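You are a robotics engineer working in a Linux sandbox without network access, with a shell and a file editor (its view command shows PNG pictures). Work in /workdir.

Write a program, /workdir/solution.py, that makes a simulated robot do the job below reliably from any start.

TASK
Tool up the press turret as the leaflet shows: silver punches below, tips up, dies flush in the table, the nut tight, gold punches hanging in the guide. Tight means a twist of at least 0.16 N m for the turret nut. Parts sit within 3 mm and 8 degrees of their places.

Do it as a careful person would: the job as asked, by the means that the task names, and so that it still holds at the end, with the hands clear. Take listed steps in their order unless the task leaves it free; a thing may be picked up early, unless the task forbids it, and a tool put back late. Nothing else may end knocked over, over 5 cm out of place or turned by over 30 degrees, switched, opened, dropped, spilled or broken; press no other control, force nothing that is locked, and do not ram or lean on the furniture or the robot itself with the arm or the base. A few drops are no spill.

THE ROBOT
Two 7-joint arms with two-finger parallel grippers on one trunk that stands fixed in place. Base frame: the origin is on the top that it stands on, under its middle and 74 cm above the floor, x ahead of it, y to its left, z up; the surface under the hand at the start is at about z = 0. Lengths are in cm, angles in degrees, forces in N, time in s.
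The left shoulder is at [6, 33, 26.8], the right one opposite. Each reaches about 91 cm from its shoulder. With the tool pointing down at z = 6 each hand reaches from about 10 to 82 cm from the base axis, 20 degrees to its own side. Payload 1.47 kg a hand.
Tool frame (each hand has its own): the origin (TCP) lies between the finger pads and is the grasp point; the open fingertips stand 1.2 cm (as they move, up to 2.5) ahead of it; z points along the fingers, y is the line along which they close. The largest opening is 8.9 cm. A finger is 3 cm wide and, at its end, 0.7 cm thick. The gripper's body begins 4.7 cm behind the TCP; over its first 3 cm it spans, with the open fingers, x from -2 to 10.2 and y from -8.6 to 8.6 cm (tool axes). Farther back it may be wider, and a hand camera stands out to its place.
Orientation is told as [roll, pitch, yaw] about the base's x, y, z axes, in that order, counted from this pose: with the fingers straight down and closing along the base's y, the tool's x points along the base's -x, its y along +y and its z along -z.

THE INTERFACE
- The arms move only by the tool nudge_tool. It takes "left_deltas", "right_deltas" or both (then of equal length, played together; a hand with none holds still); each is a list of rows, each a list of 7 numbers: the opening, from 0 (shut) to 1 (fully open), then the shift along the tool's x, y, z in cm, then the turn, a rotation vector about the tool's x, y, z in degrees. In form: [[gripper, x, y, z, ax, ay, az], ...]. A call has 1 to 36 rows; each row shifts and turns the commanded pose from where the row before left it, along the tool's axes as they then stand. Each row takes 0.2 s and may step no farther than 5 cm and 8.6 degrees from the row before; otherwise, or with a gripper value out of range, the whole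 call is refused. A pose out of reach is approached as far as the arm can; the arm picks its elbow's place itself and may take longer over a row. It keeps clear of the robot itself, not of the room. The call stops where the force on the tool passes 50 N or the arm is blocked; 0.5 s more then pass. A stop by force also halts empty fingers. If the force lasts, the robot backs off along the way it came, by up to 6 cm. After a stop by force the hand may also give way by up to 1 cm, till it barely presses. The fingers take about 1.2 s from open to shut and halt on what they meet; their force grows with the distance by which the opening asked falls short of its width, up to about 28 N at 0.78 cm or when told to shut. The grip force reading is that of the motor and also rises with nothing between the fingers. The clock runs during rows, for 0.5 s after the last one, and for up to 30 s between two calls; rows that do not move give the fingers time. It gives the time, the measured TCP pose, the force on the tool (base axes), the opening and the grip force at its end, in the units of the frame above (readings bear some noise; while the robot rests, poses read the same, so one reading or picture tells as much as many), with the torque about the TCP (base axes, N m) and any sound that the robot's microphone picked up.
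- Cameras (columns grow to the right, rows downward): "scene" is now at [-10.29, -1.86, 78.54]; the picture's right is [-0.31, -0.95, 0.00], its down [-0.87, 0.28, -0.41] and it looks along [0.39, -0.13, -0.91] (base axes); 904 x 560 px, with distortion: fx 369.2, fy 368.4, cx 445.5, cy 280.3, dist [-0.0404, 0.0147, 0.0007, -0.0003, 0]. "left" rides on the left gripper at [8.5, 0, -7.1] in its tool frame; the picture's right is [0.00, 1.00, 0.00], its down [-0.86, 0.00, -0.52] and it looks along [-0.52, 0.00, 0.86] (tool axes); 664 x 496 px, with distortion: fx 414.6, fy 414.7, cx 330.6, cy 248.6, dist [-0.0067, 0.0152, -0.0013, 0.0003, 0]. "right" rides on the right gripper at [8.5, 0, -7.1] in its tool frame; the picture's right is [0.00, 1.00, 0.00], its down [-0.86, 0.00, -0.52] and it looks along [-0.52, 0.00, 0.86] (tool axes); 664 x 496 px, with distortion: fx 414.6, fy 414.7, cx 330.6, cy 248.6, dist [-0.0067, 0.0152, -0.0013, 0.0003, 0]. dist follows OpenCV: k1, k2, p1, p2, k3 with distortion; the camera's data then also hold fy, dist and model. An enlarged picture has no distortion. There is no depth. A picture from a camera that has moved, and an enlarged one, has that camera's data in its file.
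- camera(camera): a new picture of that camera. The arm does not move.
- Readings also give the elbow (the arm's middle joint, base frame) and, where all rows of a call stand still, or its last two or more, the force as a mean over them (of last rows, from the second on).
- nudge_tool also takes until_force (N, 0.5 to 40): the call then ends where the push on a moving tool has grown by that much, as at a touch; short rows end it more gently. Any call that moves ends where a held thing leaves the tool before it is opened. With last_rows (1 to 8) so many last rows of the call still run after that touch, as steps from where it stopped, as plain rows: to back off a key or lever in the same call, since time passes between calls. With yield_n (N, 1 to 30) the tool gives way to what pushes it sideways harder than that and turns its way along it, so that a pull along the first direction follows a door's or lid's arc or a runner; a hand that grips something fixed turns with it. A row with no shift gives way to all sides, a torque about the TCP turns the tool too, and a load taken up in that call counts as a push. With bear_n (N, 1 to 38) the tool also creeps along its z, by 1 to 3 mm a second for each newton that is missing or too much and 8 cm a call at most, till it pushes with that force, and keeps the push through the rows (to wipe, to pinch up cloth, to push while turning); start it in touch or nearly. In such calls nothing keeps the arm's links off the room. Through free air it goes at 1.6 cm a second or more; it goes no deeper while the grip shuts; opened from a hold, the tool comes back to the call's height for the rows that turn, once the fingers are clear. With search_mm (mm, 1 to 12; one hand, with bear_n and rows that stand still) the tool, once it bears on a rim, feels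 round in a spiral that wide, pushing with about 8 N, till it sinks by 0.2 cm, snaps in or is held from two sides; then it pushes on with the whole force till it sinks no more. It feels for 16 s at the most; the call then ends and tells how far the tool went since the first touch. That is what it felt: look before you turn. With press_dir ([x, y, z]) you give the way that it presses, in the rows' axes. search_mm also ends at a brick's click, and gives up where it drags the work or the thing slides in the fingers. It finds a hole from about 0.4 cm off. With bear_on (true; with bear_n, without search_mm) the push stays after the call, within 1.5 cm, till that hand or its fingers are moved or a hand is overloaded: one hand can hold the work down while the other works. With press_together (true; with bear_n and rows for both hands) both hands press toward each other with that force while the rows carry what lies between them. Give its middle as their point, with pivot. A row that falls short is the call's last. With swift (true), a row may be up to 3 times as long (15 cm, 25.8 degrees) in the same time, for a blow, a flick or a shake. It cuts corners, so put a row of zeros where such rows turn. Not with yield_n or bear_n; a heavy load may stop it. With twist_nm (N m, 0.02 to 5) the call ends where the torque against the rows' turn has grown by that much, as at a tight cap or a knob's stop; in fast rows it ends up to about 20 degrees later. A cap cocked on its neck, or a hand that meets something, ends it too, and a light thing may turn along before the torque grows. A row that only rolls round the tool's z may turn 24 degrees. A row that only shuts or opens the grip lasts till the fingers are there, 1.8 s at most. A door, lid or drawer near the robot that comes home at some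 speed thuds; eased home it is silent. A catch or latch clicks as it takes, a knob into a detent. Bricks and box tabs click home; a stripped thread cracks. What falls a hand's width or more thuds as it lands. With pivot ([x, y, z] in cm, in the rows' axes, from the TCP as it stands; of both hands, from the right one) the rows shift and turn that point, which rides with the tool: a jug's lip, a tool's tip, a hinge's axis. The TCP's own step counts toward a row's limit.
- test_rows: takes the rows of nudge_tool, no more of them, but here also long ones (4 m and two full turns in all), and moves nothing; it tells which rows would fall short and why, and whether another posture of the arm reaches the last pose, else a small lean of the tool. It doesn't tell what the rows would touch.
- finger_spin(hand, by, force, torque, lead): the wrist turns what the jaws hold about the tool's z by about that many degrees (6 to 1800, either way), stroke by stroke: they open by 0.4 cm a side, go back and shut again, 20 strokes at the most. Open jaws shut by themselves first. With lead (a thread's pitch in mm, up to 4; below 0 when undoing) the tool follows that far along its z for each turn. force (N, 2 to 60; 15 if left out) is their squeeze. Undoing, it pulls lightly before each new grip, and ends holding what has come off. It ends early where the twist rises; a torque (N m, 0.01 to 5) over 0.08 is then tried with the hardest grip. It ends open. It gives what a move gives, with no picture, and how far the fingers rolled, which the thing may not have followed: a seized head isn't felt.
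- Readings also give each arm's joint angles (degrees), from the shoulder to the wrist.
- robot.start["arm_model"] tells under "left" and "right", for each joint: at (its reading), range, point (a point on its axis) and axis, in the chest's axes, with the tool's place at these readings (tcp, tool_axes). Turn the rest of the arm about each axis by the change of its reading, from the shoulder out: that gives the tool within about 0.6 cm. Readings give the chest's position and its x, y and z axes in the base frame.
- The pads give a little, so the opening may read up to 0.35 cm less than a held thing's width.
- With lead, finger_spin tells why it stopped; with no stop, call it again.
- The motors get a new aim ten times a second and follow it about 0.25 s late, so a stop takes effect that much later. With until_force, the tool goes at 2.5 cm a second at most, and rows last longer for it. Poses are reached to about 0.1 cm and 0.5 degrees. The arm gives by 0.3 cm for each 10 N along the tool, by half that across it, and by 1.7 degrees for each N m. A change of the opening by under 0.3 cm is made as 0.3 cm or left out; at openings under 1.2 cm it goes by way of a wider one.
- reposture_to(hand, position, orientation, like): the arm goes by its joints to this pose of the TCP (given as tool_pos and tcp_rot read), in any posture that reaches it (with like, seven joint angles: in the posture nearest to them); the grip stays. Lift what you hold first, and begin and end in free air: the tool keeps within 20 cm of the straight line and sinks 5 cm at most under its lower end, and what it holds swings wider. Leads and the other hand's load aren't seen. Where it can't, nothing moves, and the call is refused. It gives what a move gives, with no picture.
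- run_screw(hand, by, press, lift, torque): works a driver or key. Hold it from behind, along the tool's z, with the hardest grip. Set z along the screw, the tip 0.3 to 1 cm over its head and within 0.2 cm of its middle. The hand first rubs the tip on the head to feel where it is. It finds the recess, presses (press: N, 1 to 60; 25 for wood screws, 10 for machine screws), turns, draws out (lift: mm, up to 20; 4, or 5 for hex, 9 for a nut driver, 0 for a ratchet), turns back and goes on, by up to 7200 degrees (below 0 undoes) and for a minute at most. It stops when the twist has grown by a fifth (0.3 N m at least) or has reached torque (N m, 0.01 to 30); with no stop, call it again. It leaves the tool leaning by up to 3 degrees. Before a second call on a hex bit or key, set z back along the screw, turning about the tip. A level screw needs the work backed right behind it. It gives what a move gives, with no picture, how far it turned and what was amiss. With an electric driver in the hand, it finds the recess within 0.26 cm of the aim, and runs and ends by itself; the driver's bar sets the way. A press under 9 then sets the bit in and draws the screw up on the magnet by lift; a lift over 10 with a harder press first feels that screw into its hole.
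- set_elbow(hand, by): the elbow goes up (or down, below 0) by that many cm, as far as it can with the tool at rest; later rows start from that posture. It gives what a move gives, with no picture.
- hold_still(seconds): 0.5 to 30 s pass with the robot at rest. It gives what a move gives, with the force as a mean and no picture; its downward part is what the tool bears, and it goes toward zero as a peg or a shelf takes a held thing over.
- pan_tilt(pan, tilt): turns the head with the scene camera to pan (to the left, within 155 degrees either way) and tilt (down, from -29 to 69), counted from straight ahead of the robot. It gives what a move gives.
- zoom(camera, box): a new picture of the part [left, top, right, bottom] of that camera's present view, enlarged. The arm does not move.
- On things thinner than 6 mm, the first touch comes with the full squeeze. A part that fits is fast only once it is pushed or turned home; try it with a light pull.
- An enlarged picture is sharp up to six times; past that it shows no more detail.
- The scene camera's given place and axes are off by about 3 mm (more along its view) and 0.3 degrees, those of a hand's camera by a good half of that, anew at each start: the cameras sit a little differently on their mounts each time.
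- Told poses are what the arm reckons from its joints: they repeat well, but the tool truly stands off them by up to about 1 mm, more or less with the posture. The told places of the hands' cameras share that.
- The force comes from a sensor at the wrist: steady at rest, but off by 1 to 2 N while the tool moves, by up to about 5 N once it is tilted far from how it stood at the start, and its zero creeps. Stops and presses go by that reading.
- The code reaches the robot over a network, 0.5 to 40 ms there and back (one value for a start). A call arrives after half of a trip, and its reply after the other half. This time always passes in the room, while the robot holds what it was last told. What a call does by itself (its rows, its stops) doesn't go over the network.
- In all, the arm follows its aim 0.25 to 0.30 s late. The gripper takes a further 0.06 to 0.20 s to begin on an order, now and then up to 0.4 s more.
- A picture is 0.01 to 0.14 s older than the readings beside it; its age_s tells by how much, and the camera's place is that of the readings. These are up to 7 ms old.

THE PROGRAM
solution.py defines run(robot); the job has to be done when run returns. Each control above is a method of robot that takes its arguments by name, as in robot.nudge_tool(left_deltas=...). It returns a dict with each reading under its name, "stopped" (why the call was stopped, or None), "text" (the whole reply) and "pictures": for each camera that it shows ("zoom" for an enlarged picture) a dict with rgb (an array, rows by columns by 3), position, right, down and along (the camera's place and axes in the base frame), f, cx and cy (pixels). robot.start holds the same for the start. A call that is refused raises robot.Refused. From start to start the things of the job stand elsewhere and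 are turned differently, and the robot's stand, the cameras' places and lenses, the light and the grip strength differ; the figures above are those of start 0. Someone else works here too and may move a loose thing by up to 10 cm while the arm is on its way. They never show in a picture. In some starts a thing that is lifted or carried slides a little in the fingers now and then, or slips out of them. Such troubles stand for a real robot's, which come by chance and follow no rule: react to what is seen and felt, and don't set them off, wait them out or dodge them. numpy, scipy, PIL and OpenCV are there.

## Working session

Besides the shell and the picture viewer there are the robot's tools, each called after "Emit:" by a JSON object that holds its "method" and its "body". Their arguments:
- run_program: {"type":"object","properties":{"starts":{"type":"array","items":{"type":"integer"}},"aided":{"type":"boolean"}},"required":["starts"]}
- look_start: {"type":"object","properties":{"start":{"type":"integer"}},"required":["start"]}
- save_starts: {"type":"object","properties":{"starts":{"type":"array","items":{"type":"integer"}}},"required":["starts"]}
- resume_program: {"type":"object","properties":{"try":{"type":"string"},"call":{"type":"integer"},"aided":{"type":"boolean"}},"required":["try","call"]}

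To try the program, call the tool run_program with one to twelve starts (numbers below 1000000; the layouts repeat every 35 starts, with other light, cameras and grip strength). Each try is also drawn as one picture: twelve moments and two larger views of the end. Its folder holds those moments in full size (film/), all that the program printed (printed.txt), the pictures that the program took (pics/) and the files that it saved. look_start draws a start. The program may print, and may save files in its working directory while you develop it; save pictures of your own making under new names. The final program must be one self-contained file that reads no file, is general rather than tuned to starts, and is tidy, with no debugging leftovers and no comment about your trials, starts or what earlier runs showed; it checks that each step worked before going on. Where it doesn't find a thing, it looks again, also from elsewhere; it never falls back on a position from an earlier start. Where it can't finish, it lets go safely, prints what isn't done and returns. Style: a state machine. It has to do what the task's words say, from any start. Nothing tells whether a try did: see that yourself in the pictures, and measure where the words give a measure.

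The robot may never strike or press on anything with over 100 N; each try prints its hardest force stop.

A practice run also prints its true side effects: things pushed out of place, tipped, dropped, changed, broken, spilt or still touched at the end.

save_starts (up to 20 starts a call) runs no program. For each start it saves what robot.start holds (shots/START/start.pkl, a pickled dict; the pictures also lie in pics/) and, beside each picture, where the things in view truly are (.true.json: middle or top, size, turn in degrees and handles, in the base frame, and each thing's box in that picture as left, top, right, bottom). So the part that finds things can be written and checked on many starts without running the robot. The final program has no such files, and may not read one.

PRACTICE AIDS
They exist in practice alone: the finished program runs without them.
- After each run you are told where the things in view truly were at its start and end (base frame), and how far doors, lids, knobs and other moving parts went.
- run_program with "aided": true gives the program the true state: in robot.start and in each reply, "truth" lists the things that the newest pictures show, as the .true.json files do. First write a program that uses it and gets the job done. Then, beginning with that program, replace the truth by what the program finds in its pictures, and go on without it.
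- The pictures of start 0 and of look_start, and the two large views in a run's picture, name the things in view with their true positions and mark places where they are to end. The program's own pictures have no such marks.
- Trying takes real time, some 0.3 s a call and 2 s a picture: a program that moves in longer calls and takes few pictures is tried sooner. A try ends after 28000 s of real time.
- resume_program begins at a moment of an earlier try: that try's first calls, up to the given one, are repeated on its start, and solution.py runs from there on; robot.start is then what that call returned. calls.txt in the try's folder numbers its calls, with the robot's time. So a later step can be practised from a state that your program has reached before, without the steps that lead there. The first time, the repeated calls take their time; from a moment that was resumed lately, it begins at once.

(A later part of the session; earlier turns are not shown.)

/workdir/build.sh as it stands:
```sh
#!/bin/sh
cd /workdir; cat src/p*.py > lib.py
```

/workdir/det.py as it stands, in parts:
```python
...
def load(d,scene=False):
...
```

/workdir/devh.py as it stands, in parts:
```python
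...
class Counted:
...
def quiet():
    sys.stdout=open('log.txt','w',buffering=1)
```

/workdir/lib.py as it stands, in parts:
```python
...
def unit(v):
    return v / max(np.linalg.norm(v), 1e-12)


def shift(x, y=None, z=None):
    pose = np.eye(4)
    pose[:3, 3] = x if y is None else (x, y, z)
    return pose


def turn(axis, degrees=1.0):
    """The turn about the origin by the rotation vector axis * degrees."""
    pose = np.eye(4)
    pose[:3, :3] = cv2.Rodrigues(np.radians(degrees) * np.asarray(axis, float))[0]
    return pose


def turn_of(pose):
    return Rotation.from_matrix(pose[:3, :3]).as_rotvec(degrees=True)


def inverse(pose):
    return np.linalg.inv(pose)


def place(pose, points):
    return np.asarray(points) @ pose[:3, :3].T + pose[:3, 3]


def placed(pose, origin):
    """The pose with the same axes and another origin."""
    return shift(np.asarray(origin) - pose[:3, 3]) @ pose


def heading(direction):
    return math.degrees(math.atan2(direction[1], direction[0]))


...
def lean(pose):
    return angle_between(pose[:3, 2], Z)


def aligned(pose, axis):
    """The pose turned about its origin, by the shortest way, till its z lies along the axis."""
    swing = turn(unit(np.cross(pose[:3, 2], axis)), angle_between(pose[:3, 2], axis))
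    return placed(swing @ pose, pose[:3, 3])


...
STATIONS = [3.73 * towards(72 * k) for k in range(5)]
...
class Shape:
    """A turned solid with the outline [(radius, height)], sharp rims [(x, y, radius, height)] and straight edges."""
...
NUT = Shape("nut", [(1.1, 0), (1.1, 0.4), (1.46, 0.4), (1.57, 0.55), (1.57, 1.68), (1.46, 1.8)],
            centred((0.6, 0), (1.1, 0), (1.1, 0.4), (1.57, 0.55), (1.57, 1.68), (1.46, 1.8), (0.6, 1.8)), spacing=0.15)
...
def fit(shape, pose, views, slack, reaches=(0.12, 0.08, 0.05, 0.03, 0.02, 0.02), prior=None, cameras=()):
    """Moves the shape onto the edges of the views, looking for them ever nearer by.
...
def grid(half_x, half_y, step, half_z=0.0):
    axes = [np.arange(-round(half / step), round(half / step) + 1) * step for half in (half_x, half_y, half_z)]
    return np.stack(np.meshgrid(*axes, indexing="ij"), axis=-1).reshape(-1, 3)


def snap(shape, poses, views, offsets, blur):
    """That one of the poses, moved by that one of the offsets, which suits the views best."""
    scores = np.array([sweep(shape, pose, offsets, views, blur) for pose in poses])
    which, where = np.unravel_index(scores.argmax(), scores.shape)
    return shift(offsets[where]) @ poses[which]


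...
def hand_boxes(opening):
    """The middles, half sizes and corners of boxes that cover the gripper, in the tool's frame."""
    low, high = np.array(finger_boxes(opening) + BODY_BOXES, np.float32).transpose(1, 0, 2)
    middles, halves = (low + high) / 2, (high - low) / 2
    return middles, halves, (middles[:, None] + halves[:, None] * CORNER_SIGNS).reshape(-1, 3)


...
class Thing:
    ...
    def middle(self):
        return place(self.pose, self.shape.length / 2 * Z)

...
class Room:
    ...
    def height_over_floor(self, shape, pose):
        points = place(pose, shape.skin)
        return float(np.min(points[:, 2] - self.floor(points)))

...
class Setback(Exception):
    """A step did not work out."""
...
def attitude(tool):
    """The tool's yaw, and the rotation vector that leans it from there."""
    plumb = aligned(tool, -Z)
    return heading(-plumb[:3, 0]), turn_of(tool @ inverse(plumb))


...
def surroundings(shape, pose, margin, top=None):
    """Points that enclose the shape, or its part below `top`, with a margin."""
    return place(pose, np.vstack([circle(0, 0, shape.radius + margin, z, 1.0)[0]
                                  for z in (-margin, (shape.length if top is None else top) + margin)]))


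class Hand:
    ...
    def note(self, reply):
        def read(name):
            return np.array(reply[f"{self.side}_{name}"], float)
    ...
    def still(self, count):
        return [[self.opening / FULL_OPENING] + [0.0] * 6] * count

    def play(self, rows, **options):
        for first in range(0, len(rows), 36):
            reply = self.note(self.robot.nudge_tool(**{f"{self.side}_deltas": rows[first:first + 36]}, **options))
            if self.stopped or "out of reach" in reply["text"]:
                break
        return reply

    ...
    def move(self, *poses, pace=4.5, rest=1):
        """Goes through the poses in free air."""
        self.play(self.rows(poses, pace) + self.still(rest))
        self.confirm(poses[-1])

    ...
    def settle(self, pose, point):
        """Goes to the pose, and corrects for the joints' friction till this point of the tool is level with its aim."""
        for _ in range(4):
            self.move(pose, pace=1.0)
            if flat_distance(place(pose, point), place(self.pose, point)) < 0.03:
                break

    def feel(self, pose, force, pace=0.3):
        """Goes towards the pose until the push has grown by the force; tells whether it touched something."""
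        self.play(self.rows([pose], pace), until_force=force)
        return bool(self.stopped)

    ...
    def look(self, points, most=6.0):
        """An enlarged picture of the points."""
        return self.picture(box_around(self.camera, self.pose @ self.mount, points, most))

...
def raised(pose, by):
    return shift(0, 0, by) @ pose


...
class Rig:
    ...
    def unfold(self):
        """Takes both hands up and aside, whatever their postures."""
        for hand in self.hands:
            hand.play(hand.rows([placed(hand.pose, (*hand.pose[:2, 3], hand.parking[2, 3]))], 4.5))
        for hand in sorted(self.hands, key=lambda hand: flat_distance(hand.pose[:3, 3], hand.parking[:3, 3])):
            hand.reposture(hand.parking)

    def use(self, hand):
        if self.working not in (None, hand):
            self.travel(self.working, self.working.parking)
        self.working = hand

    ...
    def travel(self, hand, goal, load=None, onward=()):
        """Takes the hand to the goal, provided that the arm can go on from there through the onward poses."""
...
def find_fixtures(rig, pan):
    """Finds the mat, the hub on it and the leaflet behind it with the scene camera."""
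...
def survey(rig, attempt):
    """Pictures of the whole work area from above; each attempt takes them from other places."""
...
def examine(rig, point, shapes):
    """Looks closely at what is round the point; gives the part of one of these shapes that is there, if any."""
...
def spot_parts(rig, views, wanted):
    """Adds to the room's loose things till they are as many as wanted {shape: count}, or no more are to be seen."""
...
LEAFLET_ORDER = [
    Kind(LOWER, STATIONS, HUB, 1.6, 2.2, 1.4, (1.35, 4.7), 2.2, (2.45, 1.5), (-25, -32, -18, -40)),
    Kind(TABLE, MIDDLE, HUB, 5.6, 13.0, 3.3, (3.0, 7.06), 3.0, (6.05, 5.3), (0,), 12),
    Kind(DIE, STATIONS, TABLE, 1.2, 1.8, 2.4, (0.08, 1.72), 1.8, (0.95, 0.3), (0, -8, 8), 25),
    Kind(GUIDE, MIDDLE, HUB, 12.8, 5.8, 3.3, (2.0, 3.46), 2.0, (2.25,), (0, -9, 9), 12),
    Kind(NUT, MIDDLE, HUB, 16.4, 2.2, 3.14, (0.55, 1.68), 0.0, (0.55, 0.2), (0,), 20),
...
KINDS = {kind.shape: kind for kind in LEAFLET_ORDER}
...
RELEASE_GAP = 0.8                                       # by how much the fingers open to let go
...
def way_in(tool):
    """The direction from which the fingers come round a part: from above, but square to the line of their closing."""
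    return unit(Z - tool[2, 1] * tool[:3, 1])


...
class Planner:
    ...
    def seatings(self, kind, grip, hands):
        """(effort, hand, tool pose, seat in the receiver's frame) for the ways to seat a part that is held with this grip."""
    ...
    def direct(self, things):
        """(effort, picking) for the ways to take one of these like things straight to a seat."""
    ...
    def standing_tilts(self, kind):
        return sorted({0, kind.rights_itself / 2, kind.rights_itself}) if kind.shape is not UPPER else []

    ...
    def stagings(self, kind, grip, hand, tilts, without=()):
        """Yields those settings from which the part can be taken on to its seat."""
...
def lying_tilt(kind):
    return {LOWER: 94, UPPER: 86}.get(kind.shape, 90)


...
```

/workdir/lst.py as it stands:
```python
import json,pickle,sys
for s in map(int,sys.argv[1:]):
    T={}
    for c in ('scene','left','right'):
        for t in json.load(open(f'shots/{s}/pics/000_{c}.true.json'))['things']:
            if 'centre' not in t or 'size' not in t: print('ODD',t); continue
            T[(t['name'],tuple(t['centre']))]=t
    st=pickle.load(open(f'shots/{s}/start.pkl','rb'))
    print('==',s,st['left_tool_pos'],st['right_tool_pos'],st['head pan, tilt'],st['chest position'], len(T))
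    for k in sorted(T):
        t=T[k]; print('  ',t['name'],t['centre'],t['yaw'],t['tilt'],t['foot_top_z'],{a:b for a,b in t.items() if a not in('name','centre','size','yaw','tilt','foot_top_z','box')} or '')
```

```bash
cd /workdir && cat > src/pa_job.py <<'E'
# ---------------------------------------------------------------------------------------------------------------------
# The job, as a state machine: each state is a method that returns the next one
# ---------------------------------------------------------------------------------------------------------------------

MOST_SETBACKS = 14
THREAD_PITCH = 1.75                                     # mm
TIGHT = 0.3                                             # N m, with a reserve over the 0.16 that are asked for


def between_fingers(pose):
    """A part's pose in the tool's frame, once the fingers have shut and pushed it to their middle."""
    pose = aligned(pose, unit(pose[:3, 2] * (1, 0, 1)))
    return placed(pose, pose[:3, 3] * (1, 0, 1))


class Job:
    def __init__(self, robot):
        self.robot, self.rig = robot, Rig(robot)
        self.room, self.planner = self.rig.room, Planner(self.rig)
        self.plans = []                                 # (picking, tilts to set the part down with, or None to seat it)
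        self.held = None                                # the part in the hand, with its pose in the tool's frame
        self.tilts = self.seat = None
        self.calibrated, self.nut_tight = [], False
        self.surveys = self.setbacks = 0

    @property
    def hand(self):
        return self.rig.working

    def to_fit(self):
        """How many parts of each shape are not in the turret yet, in the leaflet's order."""
        return collections.Counter({kind.shape: len(kind.spots) for kind in LEAFLET_ORDER}) - collections.Counter(
            thing.shape for thing in self.room.fitted)

    def step(self, state):
        try:
            return state()
        except (Setback, self.robot.Refused) as setback:
            print(f"{state.__name__}: {setback}")
            self.setbacks += 1
            return None if state == self.give_up else self.recover if self.setbacks <= MOST_SETBACKS else self.give_up

    # ----- getting to know the room

    def prepare(self):
        self.rig.unfold()
        find_fixtures(self.rig, (0, -15, 15)[self.setbacks % 3])
        return self.calibrate

    def calibrate(self):
        for hand in self.rig.hands[::-1]:
            if hand not in self.calibrated:
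                calibrate(self.rig, hand, not self.calibrated)
                self.calibrated.append(hand)
        return self.search

    def search(self):
        views = survey(self.rig, self.surveys)
        self.surveys += 1
        self.room.loose = []
        for shape, count in spot_parts(self.rig, views, self.to_fit()).items():
            print(f"search: {count} {shape.name} not seen")
        return self.choose

    # ----- one part after the other

    def choose(self):
        shape = next(iter(self.to_fit()), None)
        if shape is None:
            return self.inspect
        things = [thing for thing in self.room.loose if thing.shape is shape]
        if not things:
            raise Setback(f"no {shape.name} is to be seen")
        self.plans = [(picking, None) for _, picking in self.planner.direct(things)[:8]]
        if not self.plans:
            self.plans = list(itertools.islice(itertools.chain.from_iterable(map(self.planner.detours, things)), 3))
        if not self.plans:
            raise Setback(f"there is no room to take a {shape.name}")
        return self.fetch

    def fetch(self):
        for picking, self.tilts in self.plans:
            thing, hand, tool = picking.thing, picking.hand, picking.tool
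            top = place(thing.pose, thing.shape.skin)[:, 2].max()
            lift = way_in(tool) * max(6.0, top + 1.5 - place(tool, hand_boxes(2.0)[2])[:, 2].min())
            self.rig.use(hand)
            hand.opening = picking.opening
            with contextlib.suppress(NoWay):
                self.rig.travel(hand, shift(lift) @ tool, onward=[tool])
                break
        else:
            raise Setback(f"no hand gets to the {thing.shape.name}")
        tool = self.sight(thing) @ tool
        hand.settle(shift(lift * 0.9) @ tool, np.zeros(3))
        if hand.feel(tool, 6, pace=0.5):
            raise Setback(f"the fingers met something on their way to the {thing.shape.name}")
        hand.settle(tool, np.zeros(3))
        hand.grip(0)
        if abs(hand.width - KINDS[thing.shape].width + 0.1) > 0.3:
            hand.grip(picking.opening)
            raise Setback(f"the fingers missed the {thing.shape.name}")
        self.room.loose.remove(thing)
        self.held = Thing(thing.shape, between_fingers(inverse(hand.pose) @ levelled_like(thing, hand.pose)))
        hand.move(raised(hand.pose, 1.5), pace=0.6, rest=0)
        return self.carry if self.tilts is None else self.set_aside

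    def sight(self, thing):
        """Looks at the thing under the hand; corrects its pose, and gives the move from the old to the new one."""
        views = [self.hand.look(surroundings(thing.shape, thing.pose, 1.2))]
        upright = lean(thing.pose) < 3
        prior = aligned(thing.pose, Z) if upright else thing.pose
        if upright and abs(self.room.height_over_floor(thing.shape, prior)) < 0.25:
            prior = raised(prior, -self.room.height_over_floor(thing.shape, prior))
        prior = snap(thing.shape, [prior], views, grid(0.6, 0.6, 0.06), 0.06)
        seen = fit(thing.shape, prior, views, (0.1, 0.1, 0.01, 0.1, 0.1, 2) if upright else (0.05, 0.05, 0.05, 1, 1, 2))
        if seen.score < 0.3:
            raise Setback(f"the {thing.shape.name} is no longer where it was")
        move, thing.pose = shift(Thing(thing.shape, seen.pose).middle - thing.middle), seen.pose
        return move

    def carry(self):
        kind, hand = KINDS[self.held.shape], self.hand
        grip = inverse(self.held.pose)
        for _, _, tool, self.seat in self.planner.seatings(kind, grip, [hand])[:8]:
            with contextlib.suppress(NoWay):
                self.rig.travel(hand, raised(tool, kind.entry - kind.drop(grip) + 1.6), self.held, onward=[tool])
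                return self.insert
        self.tilts = self.planner.standing_tilts(kind) or [lying_tilt(kind)]
        return self.set_aside

    def line_up(self):
        """Looks at the held part and its receiver; gives the part's pose in its seat."""
        kind, hand, held = KINDS[self.held.shape], self.hand, self.held
        receiver = self.planner.receiver(kind)
        pose = hand.pose @ held.pose
        mouth = place(receiver.pose @ self.seat, kind.entry * Z)
        points = np.vstack([surroundings(held.shape, pose, 0.8), mouth + 2.5 * np.vstack([np.eye(3), -np.eye(3)])])
        views = [hand.look(points)]
        seen = fit(held.shape, pose, views, (0.05, 0.05, 0.1, 0.5, 0.5, 1), reaches=(0.2, 0.12, 0.08, 0.05, 0.03, 0.02, 0.02))
        if seen.score < 0.25:
            raise Setback(f"the {held.shape.name} does not sit in the fingers as it should")
        held.pose = inverse(hand.pose) @ seen.pose
        if kind.shape.round and kind.spots is STATIONS:
            return fit(receiver.shape, receiver.pose, views, (0.08, 0.08, 0.02, 0.05, 0.05, 0.3)).pose @ self.seat
        return receiver.pose @ self.seat

    def insert(self):
        kind, hand = KINDS[self.held.shape], self.hand
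        seat = self.line_up()
        grip = inverse(self.held.pose)
        drop, foot = kind.drop(grip), self.held.pose[:3, 3]

        def height():
            return (hand.pose @ self.held.pose)[2, 3] - seat[2, 3]

        hand.settle(raised(seat, kind.entry + 0.4) @ grip, foot)
        if kind.entry > 3:
            hand.feel(raised(seat, 1.0) @ grip, 12, pace=0.4)
        if not hand.stopped:
            hand.feel(raised(seat, drop or -0.15) @ grip, 8, pace=0.15)
        if kind.shape is NUT:
            return self.tighten
        if height() > drop + 0.25:
            hand.play(hand.still(4), bear_n=12, search_mm=3)
        if height() > drop + 0.25:
            raise Setback(f"the {kind.shape.name} does not go in")
        self.let_go(Thing(kind.shape, seat), self.room.fitted)
        return self.check

    def let_go(self, thing, among):
        self.hand.grip(KINDS[thing.shape].width + RELEASE_GAP)
        self.held = None
        among.append(thing)
        self.hand.move(shift(2.5 * way_in(self.hand.pose)) @ self.hand.pose, raised(self.hand.pose, 6), pace=1.2)

    def tighten(self):
        hand = self.hand
        for _ in range(5):
            reply = hand.note(self.robot.finger_spin(hand=hand.side, by=1800, lead=THREAD_PITCH, torque=TIGHT))
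            if "tight" in reply["text"] or "twist" in reply["text"]:
                break
        self.nut_tight = True
        self.let_go(Thing(NUT, self.room.hub.pose @ self.seat), self.room.fitted)
        return self.check

    def check(self):
        thing = self.room.fitted[-1]
        views = [self.hand.look(surroundings(thing.shape, thing.pose, 1.0))]
        seen = fit(thing.shape, thing.pose, views, (0.03, 0.03, 0.3, 0.3, 0.3, 2), reaches=(0.2, 0.12, 0.08, 0.05, 0.03, 0.02))
        if not thing.shape.round:
            thing.pose = thing.pose @ turn(Z, turn_of(inverse(thing.pose) @ seen.pose)[2])
        return self.choose

    def set_aside(self):
        kind, hand = KINDS[self.held.shape], self.hand
        for tool, pose in itertools.islice(self.planner.stagings(kind, inverse(self.held.pose), hand, self.tilts), 6):
            with contextlib.suppress(NoWay):
                self.rig.travel(hand, raised(tool, 2.0), self.held, onward=[tool])
                hand.feel(raised(tool, -0.05), 5, pace=0.15)
                self.let_go(Thing(kind.shape, pose), [])
                found = examine(self.rig, Thing(kind.shape, pose).middle, [kind.shape])
                if found is None:
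                    raise Setback(f"the {kind.shape.name} did not stay where it was put")
                self.room.loose.append(found)
                return self.choose
        raise Setback(f"there is no place to put the {kind.shape.name} down")

    # ----- the end, and troubles

    def inspect(self):
        self.rig.use(None)
        return None

    def recover(self):
        return None

    def give_up(self):
        return None


def levelled_like(thing, tool):
    """The thing's pose; a round one is turned about its axis till its y lies along the fingers' line of closing."""
    if not thing.shape.round:
        return thing.pose
    return thing.pose @ turn(Z, heading((inverse(thing.pose) @ tool)[:3, 1]) - 90)


def run(robot):
    job = Job(robot)
    state = job.prepare
    while state:
        state = job.step(state)
E
cat > devrun.py <<'E'
"""dev driver: logs, pickles the job after each state (state_CALLS.pkl), can resume"""
import sys; sys.path.insert(0,'/workdir')
from devh import *
import lib, glob, os, traceback
from lib import *
def save(job,state,robot):
    pickle.dump((job,state.__name__ if state else None,robot.n),open(f'state_{robot.n:04d}.pkl','wb'))
def attach(job,robot):
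    job.robot=job.rig.robot=robot
    for h in job.rig.hands: h.robot=robot
def drive(robot,resume=None,until=None,hook=None,verbose=()):
    out=sys.stdout; quiet(); robot=Counted(robot); t0=time.time(); hooks()
    if resume:
        job,name,robot.n=pickle.load(open(resume,'rb')); attach(job,robot); state=getattr(job,name)
    else:
        job=Job(robot); state=job.prepare
    if hook: state=hook(job,state) or state
    try:
        while state:
            robot.verbose=state.__name__ in verbose
            print(f'== [{robot.n}] t={robot.clock:.0f} real={time.time()-t0:.0f} {state.__name__}',job.held.shape.name if job.held else '',job.hand.side if job.hand else '')
            name=state.__name__; sb=job.setbacks
            state=job.step(state)
            if name=='search': print('\n'.join(f'     {t.shape.name} {t.middle} lean {lean(t.pose):.0f}' for t in job.room.loose))
            if name=='choose' and job.plans:
                p=job.plans[0][0]; print('     plan',p.thing.shape.name,p.thing.middle,p.hand.side,'yaw %.0f lean %.0f'%(attitude(p.tool)[0],np.linalg.norm(attitude(p.tool)[1])),p.opening,job.plans[0][1])
            save(job,state,robot)
            if until and until(job,state): break
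    except Exception:
        traceback.print_exc(file=sys.stdout); print('CRASH',traceback.format_exc()[-300:],file=out)
    print(f'left: {dict((s.name,c) for s,c in job.to_fit().items())} setbacks {job.setbacks} real {time.time()-t0:.0f}',file=out)
def hooks():
    f0=lib.fit
    def f(shape,pose,views,*a,**k):
        r=f0(shape,pose,views,*a,**k)
        if sys._getframe(1).f_code.co_name not in ('sightings','register'):
            print(f'      fit {sys._getframe(1).f_code.co_name} {shape.name}: {r.pose[:3,3]} lean {lean(r.pose):.1f} yaw {heading(r.pose[:3,0]):.1f} score {r.score:.2f}/{r.core:.2f} moved {r.pose[:3,3]-pose[:3,3]} {turn_of(r.pose@inverse(pose))}')
        return r
    lib.fit=f
    def wrapm(name):
        m0=getattr(Hand,name)
        def m(h,*a,**k):
            r=m0(h,*a,**k); e=h.pose[:3,3]-a[0][:3,3] if name!='grip' else ''
            print(f'      {name} [{h.robot.n}] at {h.pose[:3,3]} err {e} F {h.force} T {h.torque} w {h.width} {h.stopped or ""}'); return r
        setattr(Hand,name,m)
    for n in ('feel','settle','grip'): wrapm(n)
    e0=lib.examine
    def ex(rig,point,shapes):
        r=e0(rig,point,shapes); print('      examine',point,'->',r and (r.shape.name,r.middle,round(lean(r.pose)))); return r
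    lib.examine=ex
E
python3 - <<'E'
s=open('/workdir/devh.py').read()
s+='''
def _by_name(s):
    for k,v in vars(lib).items():
        if v is s: return (_get,(k,))
def _get(k): return getattr(lib,k)
lib.Shape.__reduce__=_by_name
'''
open('/workdir/devh.py','w').write(s)
E
./build.sh; cat > solution.py <<'E'
import sys; sys.path.insert(0,'/workdir')
from devrun import *
def run(robot): drive(robot,verbose=('tighten',))
E
python3 lst.py 1 | head -20
```

```text
== 1 [46.14, -3.01, 32.83] [40.47, -49.7, 29.89] [-19.9, 62.8] [-0.01, 0.01, 26.8] 16
   die table [37.4, -26.5, 4.4] -90.0 0 [0.8, 8.0] 
   lower punch [20.9, 18.5, 4.2] 63.0 0 [0.8, 7.6] 
   lower punch [31.4, 5.3, 4.2] 77.0 0 [0.8, 7.6] 
   lower punch [33.7, -1.6, 4.2] -142.0 0 [0.8, 7.6] 
   lower punch [34.4, -9.1, 4.2] 5.0 0 [0.8, 7.6] 
   lower punch [36.9, 12.8, 4.2] -108.0 0 [0.8, 7.6] 
   punch guide [37.4, -40.2, 2.6] -90.0 0 [0.8, 4.4] 
   turret die [19.0, 12.2, 1.7] -175.0 0 [0.8, 2.6] 
   turret die [25.5, 6.0, 1.7] -38.0 0 [0.8, 2.6] 
   turret die [41.7, -3.7, 1.7] -11.0 0 [0.8, 2.6] 
   turret die [43.8, -13.7, 1.4] -59.0 29 [-0.2, 3.0] 
   turret die [43.9, -8.4, 1.4] -25.0 28 [-0.2, 2.9] 
   upper punch [19.2, -36.3, 4.2] 101.0 0 [0.8, 7.6] 
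   upper punch [20.9, -25.1, 4.2] 171.0 0 [0.8, 7.6] 
   upper punch [25.2, -24.7, 4.2] 155.0 0 [0.8, 7.6] 
   upper punch [34.0, -17.0, 4.2] 89.0 0 [0.8, 7.6] 
```

Emit:
{"method": "run_program", "body": {"starts": [1]}}

```text
start 1: the program ran to its end; ended at 220 s after 136 calls; force stops 0; side effects: tur hub is still touched; tur low3 is still touched; picture: runs/017_start1/film.png
truly, at the start (base frame, cm): die table middle [37.4, -26.5, 4.4], turned -90.0 degrees; punch guide middle [37.4, -40.2, 2.6], turned -90.0 degrees; lower punch middle [34.4, -9.1, 4.2], turned 5.0 degrees; turret die middle [43.8, -13.7, 1.4], turned -59.0 degrees; upper punch middle [25.2, -24.7, 4.2], turned 155.0 degrees; lower punch middle [33.7, -1.6, 4.2], turned -142.0 degrees; turret die middle [25.5, 6.0, 1.7], turned -38.0 degrees; upper punch middle [19.2, -36.3, 4.2], turned 101.0 degrees; lower punch middle [31.4, 5.3, 4.2], turned 77.0 degrees; turret die middle [19.0, 12.2, 1.7], turned -175.0 degrees; upper punch middle [20.9, -25.1, 4.2], turned 171.0 degrees; lower punch middle [36.9, 12.8, 4.2], turned -108.0 degrees; turret die middle [41.7, -3.7, 1.7], turned -11.0 degrees; upper punch middle [34.0, -17.0, 4.2], turned 89.0 degrees; lower punch middle [20.9, 18.5, 4.2], turned 63.0 degrees; turret die middle [43.9, -8.4, 1.4], turned -25.0 degrees
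truly, at the end (base frame, cm): die table middle [37.4, -26.5, 4.4], turned -90.0 degrees; punch guide middle [37.4, -40.2, 2.6], turned -90.0 degrees; lower punch middle [34.4, -9.1, 4.2], turned 5.0 degrees; turret die middle [43.8, -13.6, 1.4], turned -60.0 degrees; upper punch middle [25.2, -24.7, 4.2], turned 155.0 degrees; lower punch middle [33.7, -1.6, 4.2], turned -142.0 degrees; turret die middle [25.5, 6.0, 1.7], turned -38.0 degrees; upper punch middle [19.2, -36.3, 4.2], turned 100.0 degrees; lower punch middle [31.4, 5.3, 4.2], turned 76.0 degrees; upper punch middle [20.9, -25.1, 4.2], turned 171.0 degrees; lower punch middle [25.5, -16.7, 6.2], turned 138.0 degrees; turret die middle [41.7, -3.7, 1.7], turned -11.0 degrees; upper punch middle [34.0, -17.0, 4.2], turned 89.0 degrees; turret die middle [43.8, -8.4, 1.4], turned -25.0 degrees; upper punch middle [28.6, -41.0, 4.2], turned 14.0 degrees; turret nut middle [38.5, -13.0, 1.7], turned -90.0 degrees
left: {'lower punch': 5, 'die table': 1, 'die': 5, 'punch guide': 1, 'nut': 1, 'upper punch': 5} setbacks 1 real 324
```

```bash
cd /workdir
cut -c1-230 runs/017_start1/log.txt | tail -60
```

```text
== [0] t=0 real=0 prepare  
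      fit find_fixtures mat: [ 29.51 -13.42   0.81] lean 0.0 yaw -0.2 score 0.48/0.00 moved [0.11 0.18 0.01] [-0.  -0.  -0.2]
      fit find_fixtures leaflet: [ 48.23 -17.99   0.02] lean 0.0 yaw -0.1 score 0.67/0.09 moved [ 0.11 -0.29  0.01] [-0.   -0.    0.12]
      fit find_fixtures hub: [ 25.43 -13.56   0.57] lean 0.1 yaw -90.2 score 0.84/0.00 moved [ 0.16 -0.14 -0.24] [-0.03  0.09 -0.  ]
== [7] t=10 real=16 calibrate  
      fit calibrate hub: [ 25.39 -12.95   0.8 ] lean 0.3 yaw -90.0 score 0.67/0.00 moved [-0.04  0.01  0.  ] [0.25 0.15 0.25]
      fit calibrate hub: [ 25.47 -12.94   0.8 ] lean 0.2 yaw -90.1 score 0.70/0.00 moved [-0.07  0.01  0.  ] [ 0.17  0.16 -0.14]
== [45] t=66 real=72 search  left
      fit survey leaflet: [ 48.21 -18.29   0.04] lean 0.0 yaw 0.1 score 0.69/0.59 moved [-0.02 -0.3   0.02] [0.   0.   0.16]
      examine [31.31  5.33  4.3 ] -> ('lower punch', array([31.29,  5.35,  4.31]), 0)
      examine [43.76 -8.37  1.45] -> ('die', array([43.76, -8.34,  1.41]), 28)
      examine [ 43.72 -13.65   1.43] -> ('die', array([ 43.74, -13.61,   1.4 ]), 29)
     punch guide [ 37.26 -40.17   2.68] lean 0
     lower punch [33.6  -1.57  4.31] lean 0
     die table [ 37.29 -26.47   4.44] lean 0
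     upper punch [ 19.06 -36.27   4.2 ] lean 0
     upper punch [ 20.8  -25.04   4.24] lean 0
     upper punch [ 33.89 -16.98   4.21] lean 0
     lower punch [34.3  -9.07  4.32] lean 0
     upper punch [ 25.09 -24.67   4.25] lean 0
     die [41.62 -3.68  1.74] lean 1
     die [18.92 12.24  1.74] lean 1
     nut [ 38.4  -12.97   1.77] lean 0
     lower punch [36.83 12.81  4.3 ] lean 0
     lower punch [20.83 18.54  4.26] lean 0
     die [25.42  6.05  1.77] lean 0
     upper punch [ 28.47 -40.93   4.26] lean 0
     lower punch [31.29  5.35  4.31] lean 0
     die [43.76 -8.34  1.41] lean 28
     die [ 43.74 -13.61   1.4 ] lean 29
== [111] t=171 real=211 choose  right
     plan lower punch [36.83 12.81  4.3 ] left yaw -158 lean 25 3.4 None
== [111] t=171 real=212 fetch  right
      fit sight lower punch: [36.82 12.81  0.8 ] lean 0.0 yaw 0.0 score 0.61/0.59 moved [-0.03 -0.01  0.  ] [ 0.04  0.   -0.  ]
      settle [120] at [36.76 12.81 11.54] err [-0.06  0.01 -0.02] F [-0.7 -0.3  0.1] T [ 0.03 -0.1   0.  ] w 3.43 
      feel [121] at [36.89 12.93  6.18] err [0.07 0.13 0.02] F [-0.6 -0.4  0.1] T [ 0.05 -0.09 -0.01] w 3.43 
      settle [125] at [36.8  12.79  6.12] err [-0.02 -0.01 -0.04] F [-0.8 -0.2  0.1] T [ 0.02 -0.12  0.  ] w 3.43 
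      grip [126] at [36.81 12.8   6.21] err  F [-0.8 -0.3  0.2] T [ 0.05 -0.13 -0.01] w 1.35 
== [127] t=194 real=238 carry lower punch left
== [129] t=202 real=248 insert lower punch left
      fit line_up lower punch: [ 25.44 -16.68   6.19] lean 0.2 yaw 90.2 score 0.50/0.81 moved [0.05 0.03 0.07] [-0.11 -0.26 -0.  ]
      fit line_up hub: [ 25.41 -12.88   0.92] lean 0.0 yaw -90.1 score 0.61/0.00 moved [0.02 0.06 0.12] [ 0.03  0.   -0.14]
      settle [134] at [ 25.32 -16.64  10.44] err [-0.05  0.01 -0.02] F [-0.3  0.4 -0.9] T [-0.04 -0.04 -0.02] w 1.35 
   [135] nudge_tool: ["stopped in row 19 (left hand): the force on the tool changed by as much as was asked; the commanded pose now lies on the row's line, as far along as the tool got"]
      feel [135] at [ 25.39 -16.71   8.32] err [ 0.02 -0.06  0.61] F [ 0.5 -0.6  0.3] T [-0.06 -0.08 -0.04] w 1.35 stopped in row 19 (left hand): the force on the tool changed by as much as was asked; the commanded pose now lies o
   [136] nudge_tool: ['the left tool went since the first touch: [-0.01, -0.13, -0.1]', 'stopped in row 4 (left hand): it sank and bears again, or is held from two sides; the commanded pose is now the measured one']
insert: the lower punch does not go in
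== [136] t=220 real=324 recover lower punch left
```

```bash
cd /workdir && ls && wc -l src/*.py
```

```text
__pycache__
bak
build.sh
collect.py
det.py
dev.py
devh.py
devrun.py
devv.py
lib.py
lst.py
mont.py
pics
record.py
rect.py
runs
shots
solution.py
src
start0
t1.py
t10.py
t11.py
t12.py
t13.py
t14.py
t15.py
t16.py
t17.py
t18.py
t2.py
t3.py
t4.py
t5.py
t6.py
t7.py
t8.py
t9.py
tmp
   17 src/p0_head.py
   74 src/p1_geom.py
  153 src/p2_shapes.py
  243 src/p3_vision.py
  100 src/p4_arm.py
   81 src/p5_room.py
  153 src/p6_hand.py
  120 src/p7_rig.py
  221 src/p8_find.py
  201 src/p9_plan.py
  232 src/pa_job.py
 1595 total
```

```bash
cd /workdir && cat src/p0_head.py src/p1_geom.py src/p2_shapes.py
```

```text
"""Tool up the press turret as its leaflet shows.

Lengths are in cm and angles in degrees; a pose is a 4 x 4 matrix.  A part's frame has its origin in the middle of
the face that it stands on in the finished turret, and its z axis up.
"""
import collections
import contextlib
import copy
import functools
import itertools
import math
from dataclasses import dataclass, field

import cv2
import numpy as np
from scipy.spatial.transform import Rotation

# ---------------------------------------------------------------------------------------------------------------------
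# Poses
# ---------------------------------------------------------------------------------------------------------------------

X, Y, Z = np.eye(3)


def unit(v):
    return v / max(np.linalg.norm(v), 1e-12)


def shift(x, y=None, z=None):
    pose = np.eye(4)
    pose[:3, 3] = x if y is None else (x, y, z)
    return pose


def turn(axis, degrees=1.0):
    """The turn about the origin by the rotation vector axis * degrees."""
    pose = np.eye(4)
    pose[:3, :3] = cv2.Rodrigues(np.radians(degrees) * np.asarray(axis, float))[0]
    return pose


def turn_of(pose):
    return Rotation.from_matrix(pose[:3, :3]).as_rotvec(degrees=True)


def inverse(pose):
    return np.linalg.inv(pose)


def place(pose, points):
    return np.asarray(points) @ pose[:3, :3].T + pose[:3, 3]


def placed(pose, origin):
    """The pose with the same axes and another origin."""
    return shift(np.asarray(origin) - pose[:3, 3]) @ pose


def heading(direction):
    return math.degrees(math.atan2(direction[1], direction[0]))


def towards(degrees):
    return np.array([math.cos(math.radians(degrees)), math.sin(math.radians(degrees)), 0.0])


def wrap(degrees, period=360.0):
    return (degrees + period / 2) % period - period / 2


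def angle_between(a, b):
    return math.degrees(math.atan2(np.linalg.norm(np.cross(a, b)), np.dot(a, b)))


def lean(pose):
    return angle_between(pose[:3, 2], Z)


def aligned(pose, axis):
    """The pose turned about its origin, by the shortest way, till its z lies along the axis."""
    swing = turn(unit(np.cross(pose[:3, 2], axis)), angle_between(pose[:3, 2], axis))
    return placed(swing @ pose, pose[:3, 3])


def flat_distance(a, b):
    return float(np.hypot(a[0] - b[0], a[1] - b[1]))


DOWN = turn(Y, 180)                                     # the tool's axes with the fingers straight down


# ---------------------------------------------------------------------------------------------------------------------
# The parts and the fixtures, as solids whose edges can be drawn into a picture
# ---------------------------------------------------------------------------------------------------------------------

STATIONS = [3.73 * towards(72 * k) for k in range(5)]


def circle(x, y, radius, z, spacing):
    a = np.linspace(0, 2 * np.pi, max(10, int(2 * np.pi * radius / spacing)), endpoint=False)
    return (np.c_[x + radius * np.cos(a), y + radius * np.sin(a), np.full(len(a), z)],
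            np.c_[-np.sin(a), np.cos(a), np.zeros(len(a))])


def line(start, end, spacing):
    step = np.subtract(end, start)
    count = max(1, round(np.linalg.norm(step) / spacing))
    return start + np.outer((np.arange(count) + 0.5) / count, step), np.tile(unit(step), (count, 1))


def polygon(corners):
    corners = np.array(corners, float)
    return list(zip(corners, np.roll(corners, -1, axis=0)))


def pentagon(apothem, z):
    return polygon([apothem / math.cos(math.pi / 5) * towards(36 + 72 * k) + z * Z for k in range(5)])


def centred(*rims):
    return [(0, 0, radius, z) for radius, z in rims]


def at_stations(*rims):
    return [(x, y, radius, z) for x, y, _ in STATIONS for radius, z in rims]


@dataclass(eq=False)
class Shape:
    """A turned solid with the outline [(radius, height)], sharp rims [(x, y, radius, height)] and straight edges."""
    name: str
    outline: list
    rims: list = field(default_factory=list)
    lines: list = field(default_factory=list)
    spacing: float = 0.12                               # between the points that stand for its edges
    round: bool = True                                  # it looks the same however it is turned about its axis

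    def __post_init__(self):
        self.radii, self.heights = np.array(self.outline, float).T
        self.heights = self.heights + 1e-5 * np.arange(len(self.heights))
        self.length, self.radius = self.heights[-1], self.radii.max()
        self.drawings = {}

    def skin(self):
        """Points all over the solid."""
        corners = np.array([(0, self.heights[0]), *self.outline, (0, self.length)])
        spacing = 0.45 if self.radius < 5.7 else 1.5
        profile = [corners[1:-1]] + [line(a, b, spacing)[0] for a, b in zip(corners, corners[1:])]
        return np.vstack([circle(0, 0, radius, z, max(spacing, radius / 6))[0] for radius, z in np.vstack(profile)])

    def gap(self, points):
        """How far the points, given in the solid's frame, are outside it."""
        radius, z = np.hypot(points[..., :1], points[..., 1:2]), points[..., 2:]
        outward = np.maximum(radius - np.maximum(self.radii[:-1], self.radii[1:]), 0)
        return np.hypot(outward, np.maximum(np.maximum(self.heights[:-1] - z, z - self.heights[1:]), 0)).min(axis=-1)

    def lowest(self, pose):
        """The height of the solid's lowest point."""
        along = pose[2, 2]
        return pose[2, 3] + np.min(self.heights * along - self.radii * math.sqrt(max(0.0, 1 - along * along)))

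    def drawing(self, spacing):
        if spacing not in self.drawings:
            curves = [circle(*rim, spacing) for rim in self.rims] + [line(*ends, spacing) for ends in self.lines]
            self.drawings[spacing] = [np.vstack(part) for part in zip(*curves)]
        return self.drawings[spacing]

    def edges(self, eye, spacing):
        """Points and tangents of the edges that are seen from the eye, all in the solid's frame."""
        curves = [self.drawing(spacing)]
        distance, bearing = math.hypot(eye[0], eye[1]), math.atan2(eye[1], eye[0])
        for (r0, z0), (r1, z1) in zip(self.outline, self.outline[1:]):
            if z1 - z0 < 0.25 or not self.round and max(r0, r1) < 1.5:
                continue
            cosine = (r0 + (r1 - r0) / (z1 - z0) * (eye[2] - z0)) / max(distance, 1e-6)
            if abs(cosine) < 0.9:
                for a in (bearing - math.acos(cosine), bearing + math.acos(cosine)):
                    out = np.array([math.cos(a), math.sin(a), 0.0])
                    curves.append(line(r0 * out + z0 * Z, r1 * out + z1 * Z, spacing * 0.5))
        points, tangents = (np.vstack(part) for part in zip(*curves))
        sight = eye - points
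        sight /= np.linalg.norm(sight, axis=1, keepdims=True)
        ray = points[:, None] + sight[:, None] * np.geomspace(0.2, 1.3 * self.length + self.radius, 20)[:, None]
        wall = np.interp(ray[..., 2], self.heights, self.radii, left=0, right=0)
        inside = (np.hypot(ray[..., 0], ray[..., 1]) < wall - 0.02) & (np.abs(ray[..., 2] - points[:, None, 2]) > 0.16)
        seen = ~inside.any(axis=1) & (np.abs(np.sum(sight * tangents, axis=1)) < 0.93)
        return points[seen], tangents[seen]


class Sheet(Shape):
    """A flat thing, known by its border."""

    def __init__(self, name, corners, rims=(), filled=False):
        reach = np.linalg.norm(corners, axis=1).max()
        super().__init__(name, [(reach, 0), (reach, np.max(corners, axis=0)[2])], list(rims), polygon(corners), 0.5, False)
        if filled:
            sides = line(corners[0], corners[3], 1.0)[0], line(corners[1], corners[2], 1.0)[0]
            self.skin = np.vstack([line(a, b, 1.0)[0] for a, b in zip(*sides)])
        else:
            self.skin = np.vstack([line(a, b, 0.4)[0] for a, b in self.lines])

    def edges(self, eye, spacing):
        return self.drawing(spacing)


def upended(shape, name):
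    top = shape.outline[-1][1]
    return Shape(name, [(r, top - z) for r, z in reversed(shape.outline)],
                 [(x, y, r, top - z) for x, y, r, z in shape.rims])


LOWER = Shape("lower punch",
              [(0.85, 0), (0.95, 0.1), (0.95, 0.8), (0.85, 0.9), (0.55, 0.9), (0.55, 1.2), (0.7, 1.35), (0.7, 4.7),
               (0.4, 5.2), (0.4, 6.72), (0.32, 6.8)],
              centred((0.85, 0), (0.95, 0.1), (0.95, 0.8), (0.85, 0.9), (0.7, 1.35), (0.33, 6.8)))
UPPER = upended(LOWER, "upper punch")
DIE = Shape("die", [(1.12, 0), (1.2, 0.08), (1.2, 1.72), (1.12, 1.8)],
            centred((0.43, 0.12), (1.12, 0), (1.2, 0.08), (1.2, 1.72), (1.12, 1.8), (0.56, 1.8), (0.43, 1.68)))
NUT = Shape("nut", [(1.1, 0), (1.1, 0.4), (1.46, 0.4), (1.57, 0.55), (1.57, 1.68), (1.46, 1.8)],
            centred((0.6, 0), (1.1, 0), (1.1, 0.4), (1.57, 0.55), (1.57, 1.68), (1.46, 1.8), (0.6, 1.8)), spacing=0.15)
HUB = Shape("hub", [(5.6, 0), (5.6, 0.95), (5.2, 0.95), (5.2, 3.8), (1.7, 3.8), (1.7, 5.6), (1.15, 5.6), (1.15, 15.6),
                    (0.6, 16.4), (0.6, 18.6)],
            centred((5.6, 0.95), (5.2, 3.8), (1.7, 5.62)) + at_stations((1.09, 3.83), (0.99, 3.72)), spacing=0.25, round=False)
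TABLE = Shape("die table", [(5.2, 0), (5.2, 2.87), (5.11, 3.0), (1.65, 3.0), (1.65, 7.06), (1.56, 7.2)],
              centred((5.2, 2.87), (5.11, 3.0), (1.65, 7.06), (1.56, 7.2)) + at_stations((1.33, 3.0), (1.24, 2.87)),
              pentagon(1.04, 7.2), spacing=0.25, round=False)
GUIDE = Shape("punch guide", [(5.2, 0), (5.2, 1.87), (5.11, 2.0), (1.65, 2.0), (1.65, 3.46), (1.56, 3.6)],
              centred((5.2, 1.87), (5.11, 2.0), (1.65, 3.46), (1.56, 3.6)) + at_stations((0.82, 2.0), (0.73, 1.87)),
              pentagon(1.04, 3.6), spacing=0.25, round=False)

MAT_HALF, MAT_TOP = np.array([13.0, 34.0]), 0.8
RING = Shape("ring", [(1.27, 0), (1.27, 0.8)], centred((1.27, 0.78), (1.0, 0.8)))
TUBE = Shape("tube", [(1.05, 0), (1.05, 3.6)], centred((1.05, 3.6), (0.78, 3.6)))
HOLDERS = [(shape, shift(-1.2, side * (10.5 + 5 * k), 0)) for shape, side in ((RING, 1), (TUBE, -1)) for k in range(5)]
MAT = Sheet("mat", [(*(MAT_HALF * signs), 0) for signs in ((1, 1), (-1, 1), (-1, -1), (1, -1))],
            [(*at[:2, 3], radius, z) for shape, at in HOLDERS for _, _, radius, z in shape.rims])
LEAFLET = Sheet("leaflet", [(0, 21, 0.3), (0, -21, 0.3), (15.1, -21, 26.4), (15.1, 21, 26.4)], filled=True)
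PEDESTAL = Shape("pedestal", [(6.4, 0), (6.4, 18), (10, 20), (10, 33)])
MAST = Shape("mast", [(5.8, 0), (5.8, 70)])
HEAP = Shape("heap of cloth", [(0, 0), (0, 13)])
HEAP.skin = line((0, 0, 0), (0, 0, 13), 1.3)[0]
```

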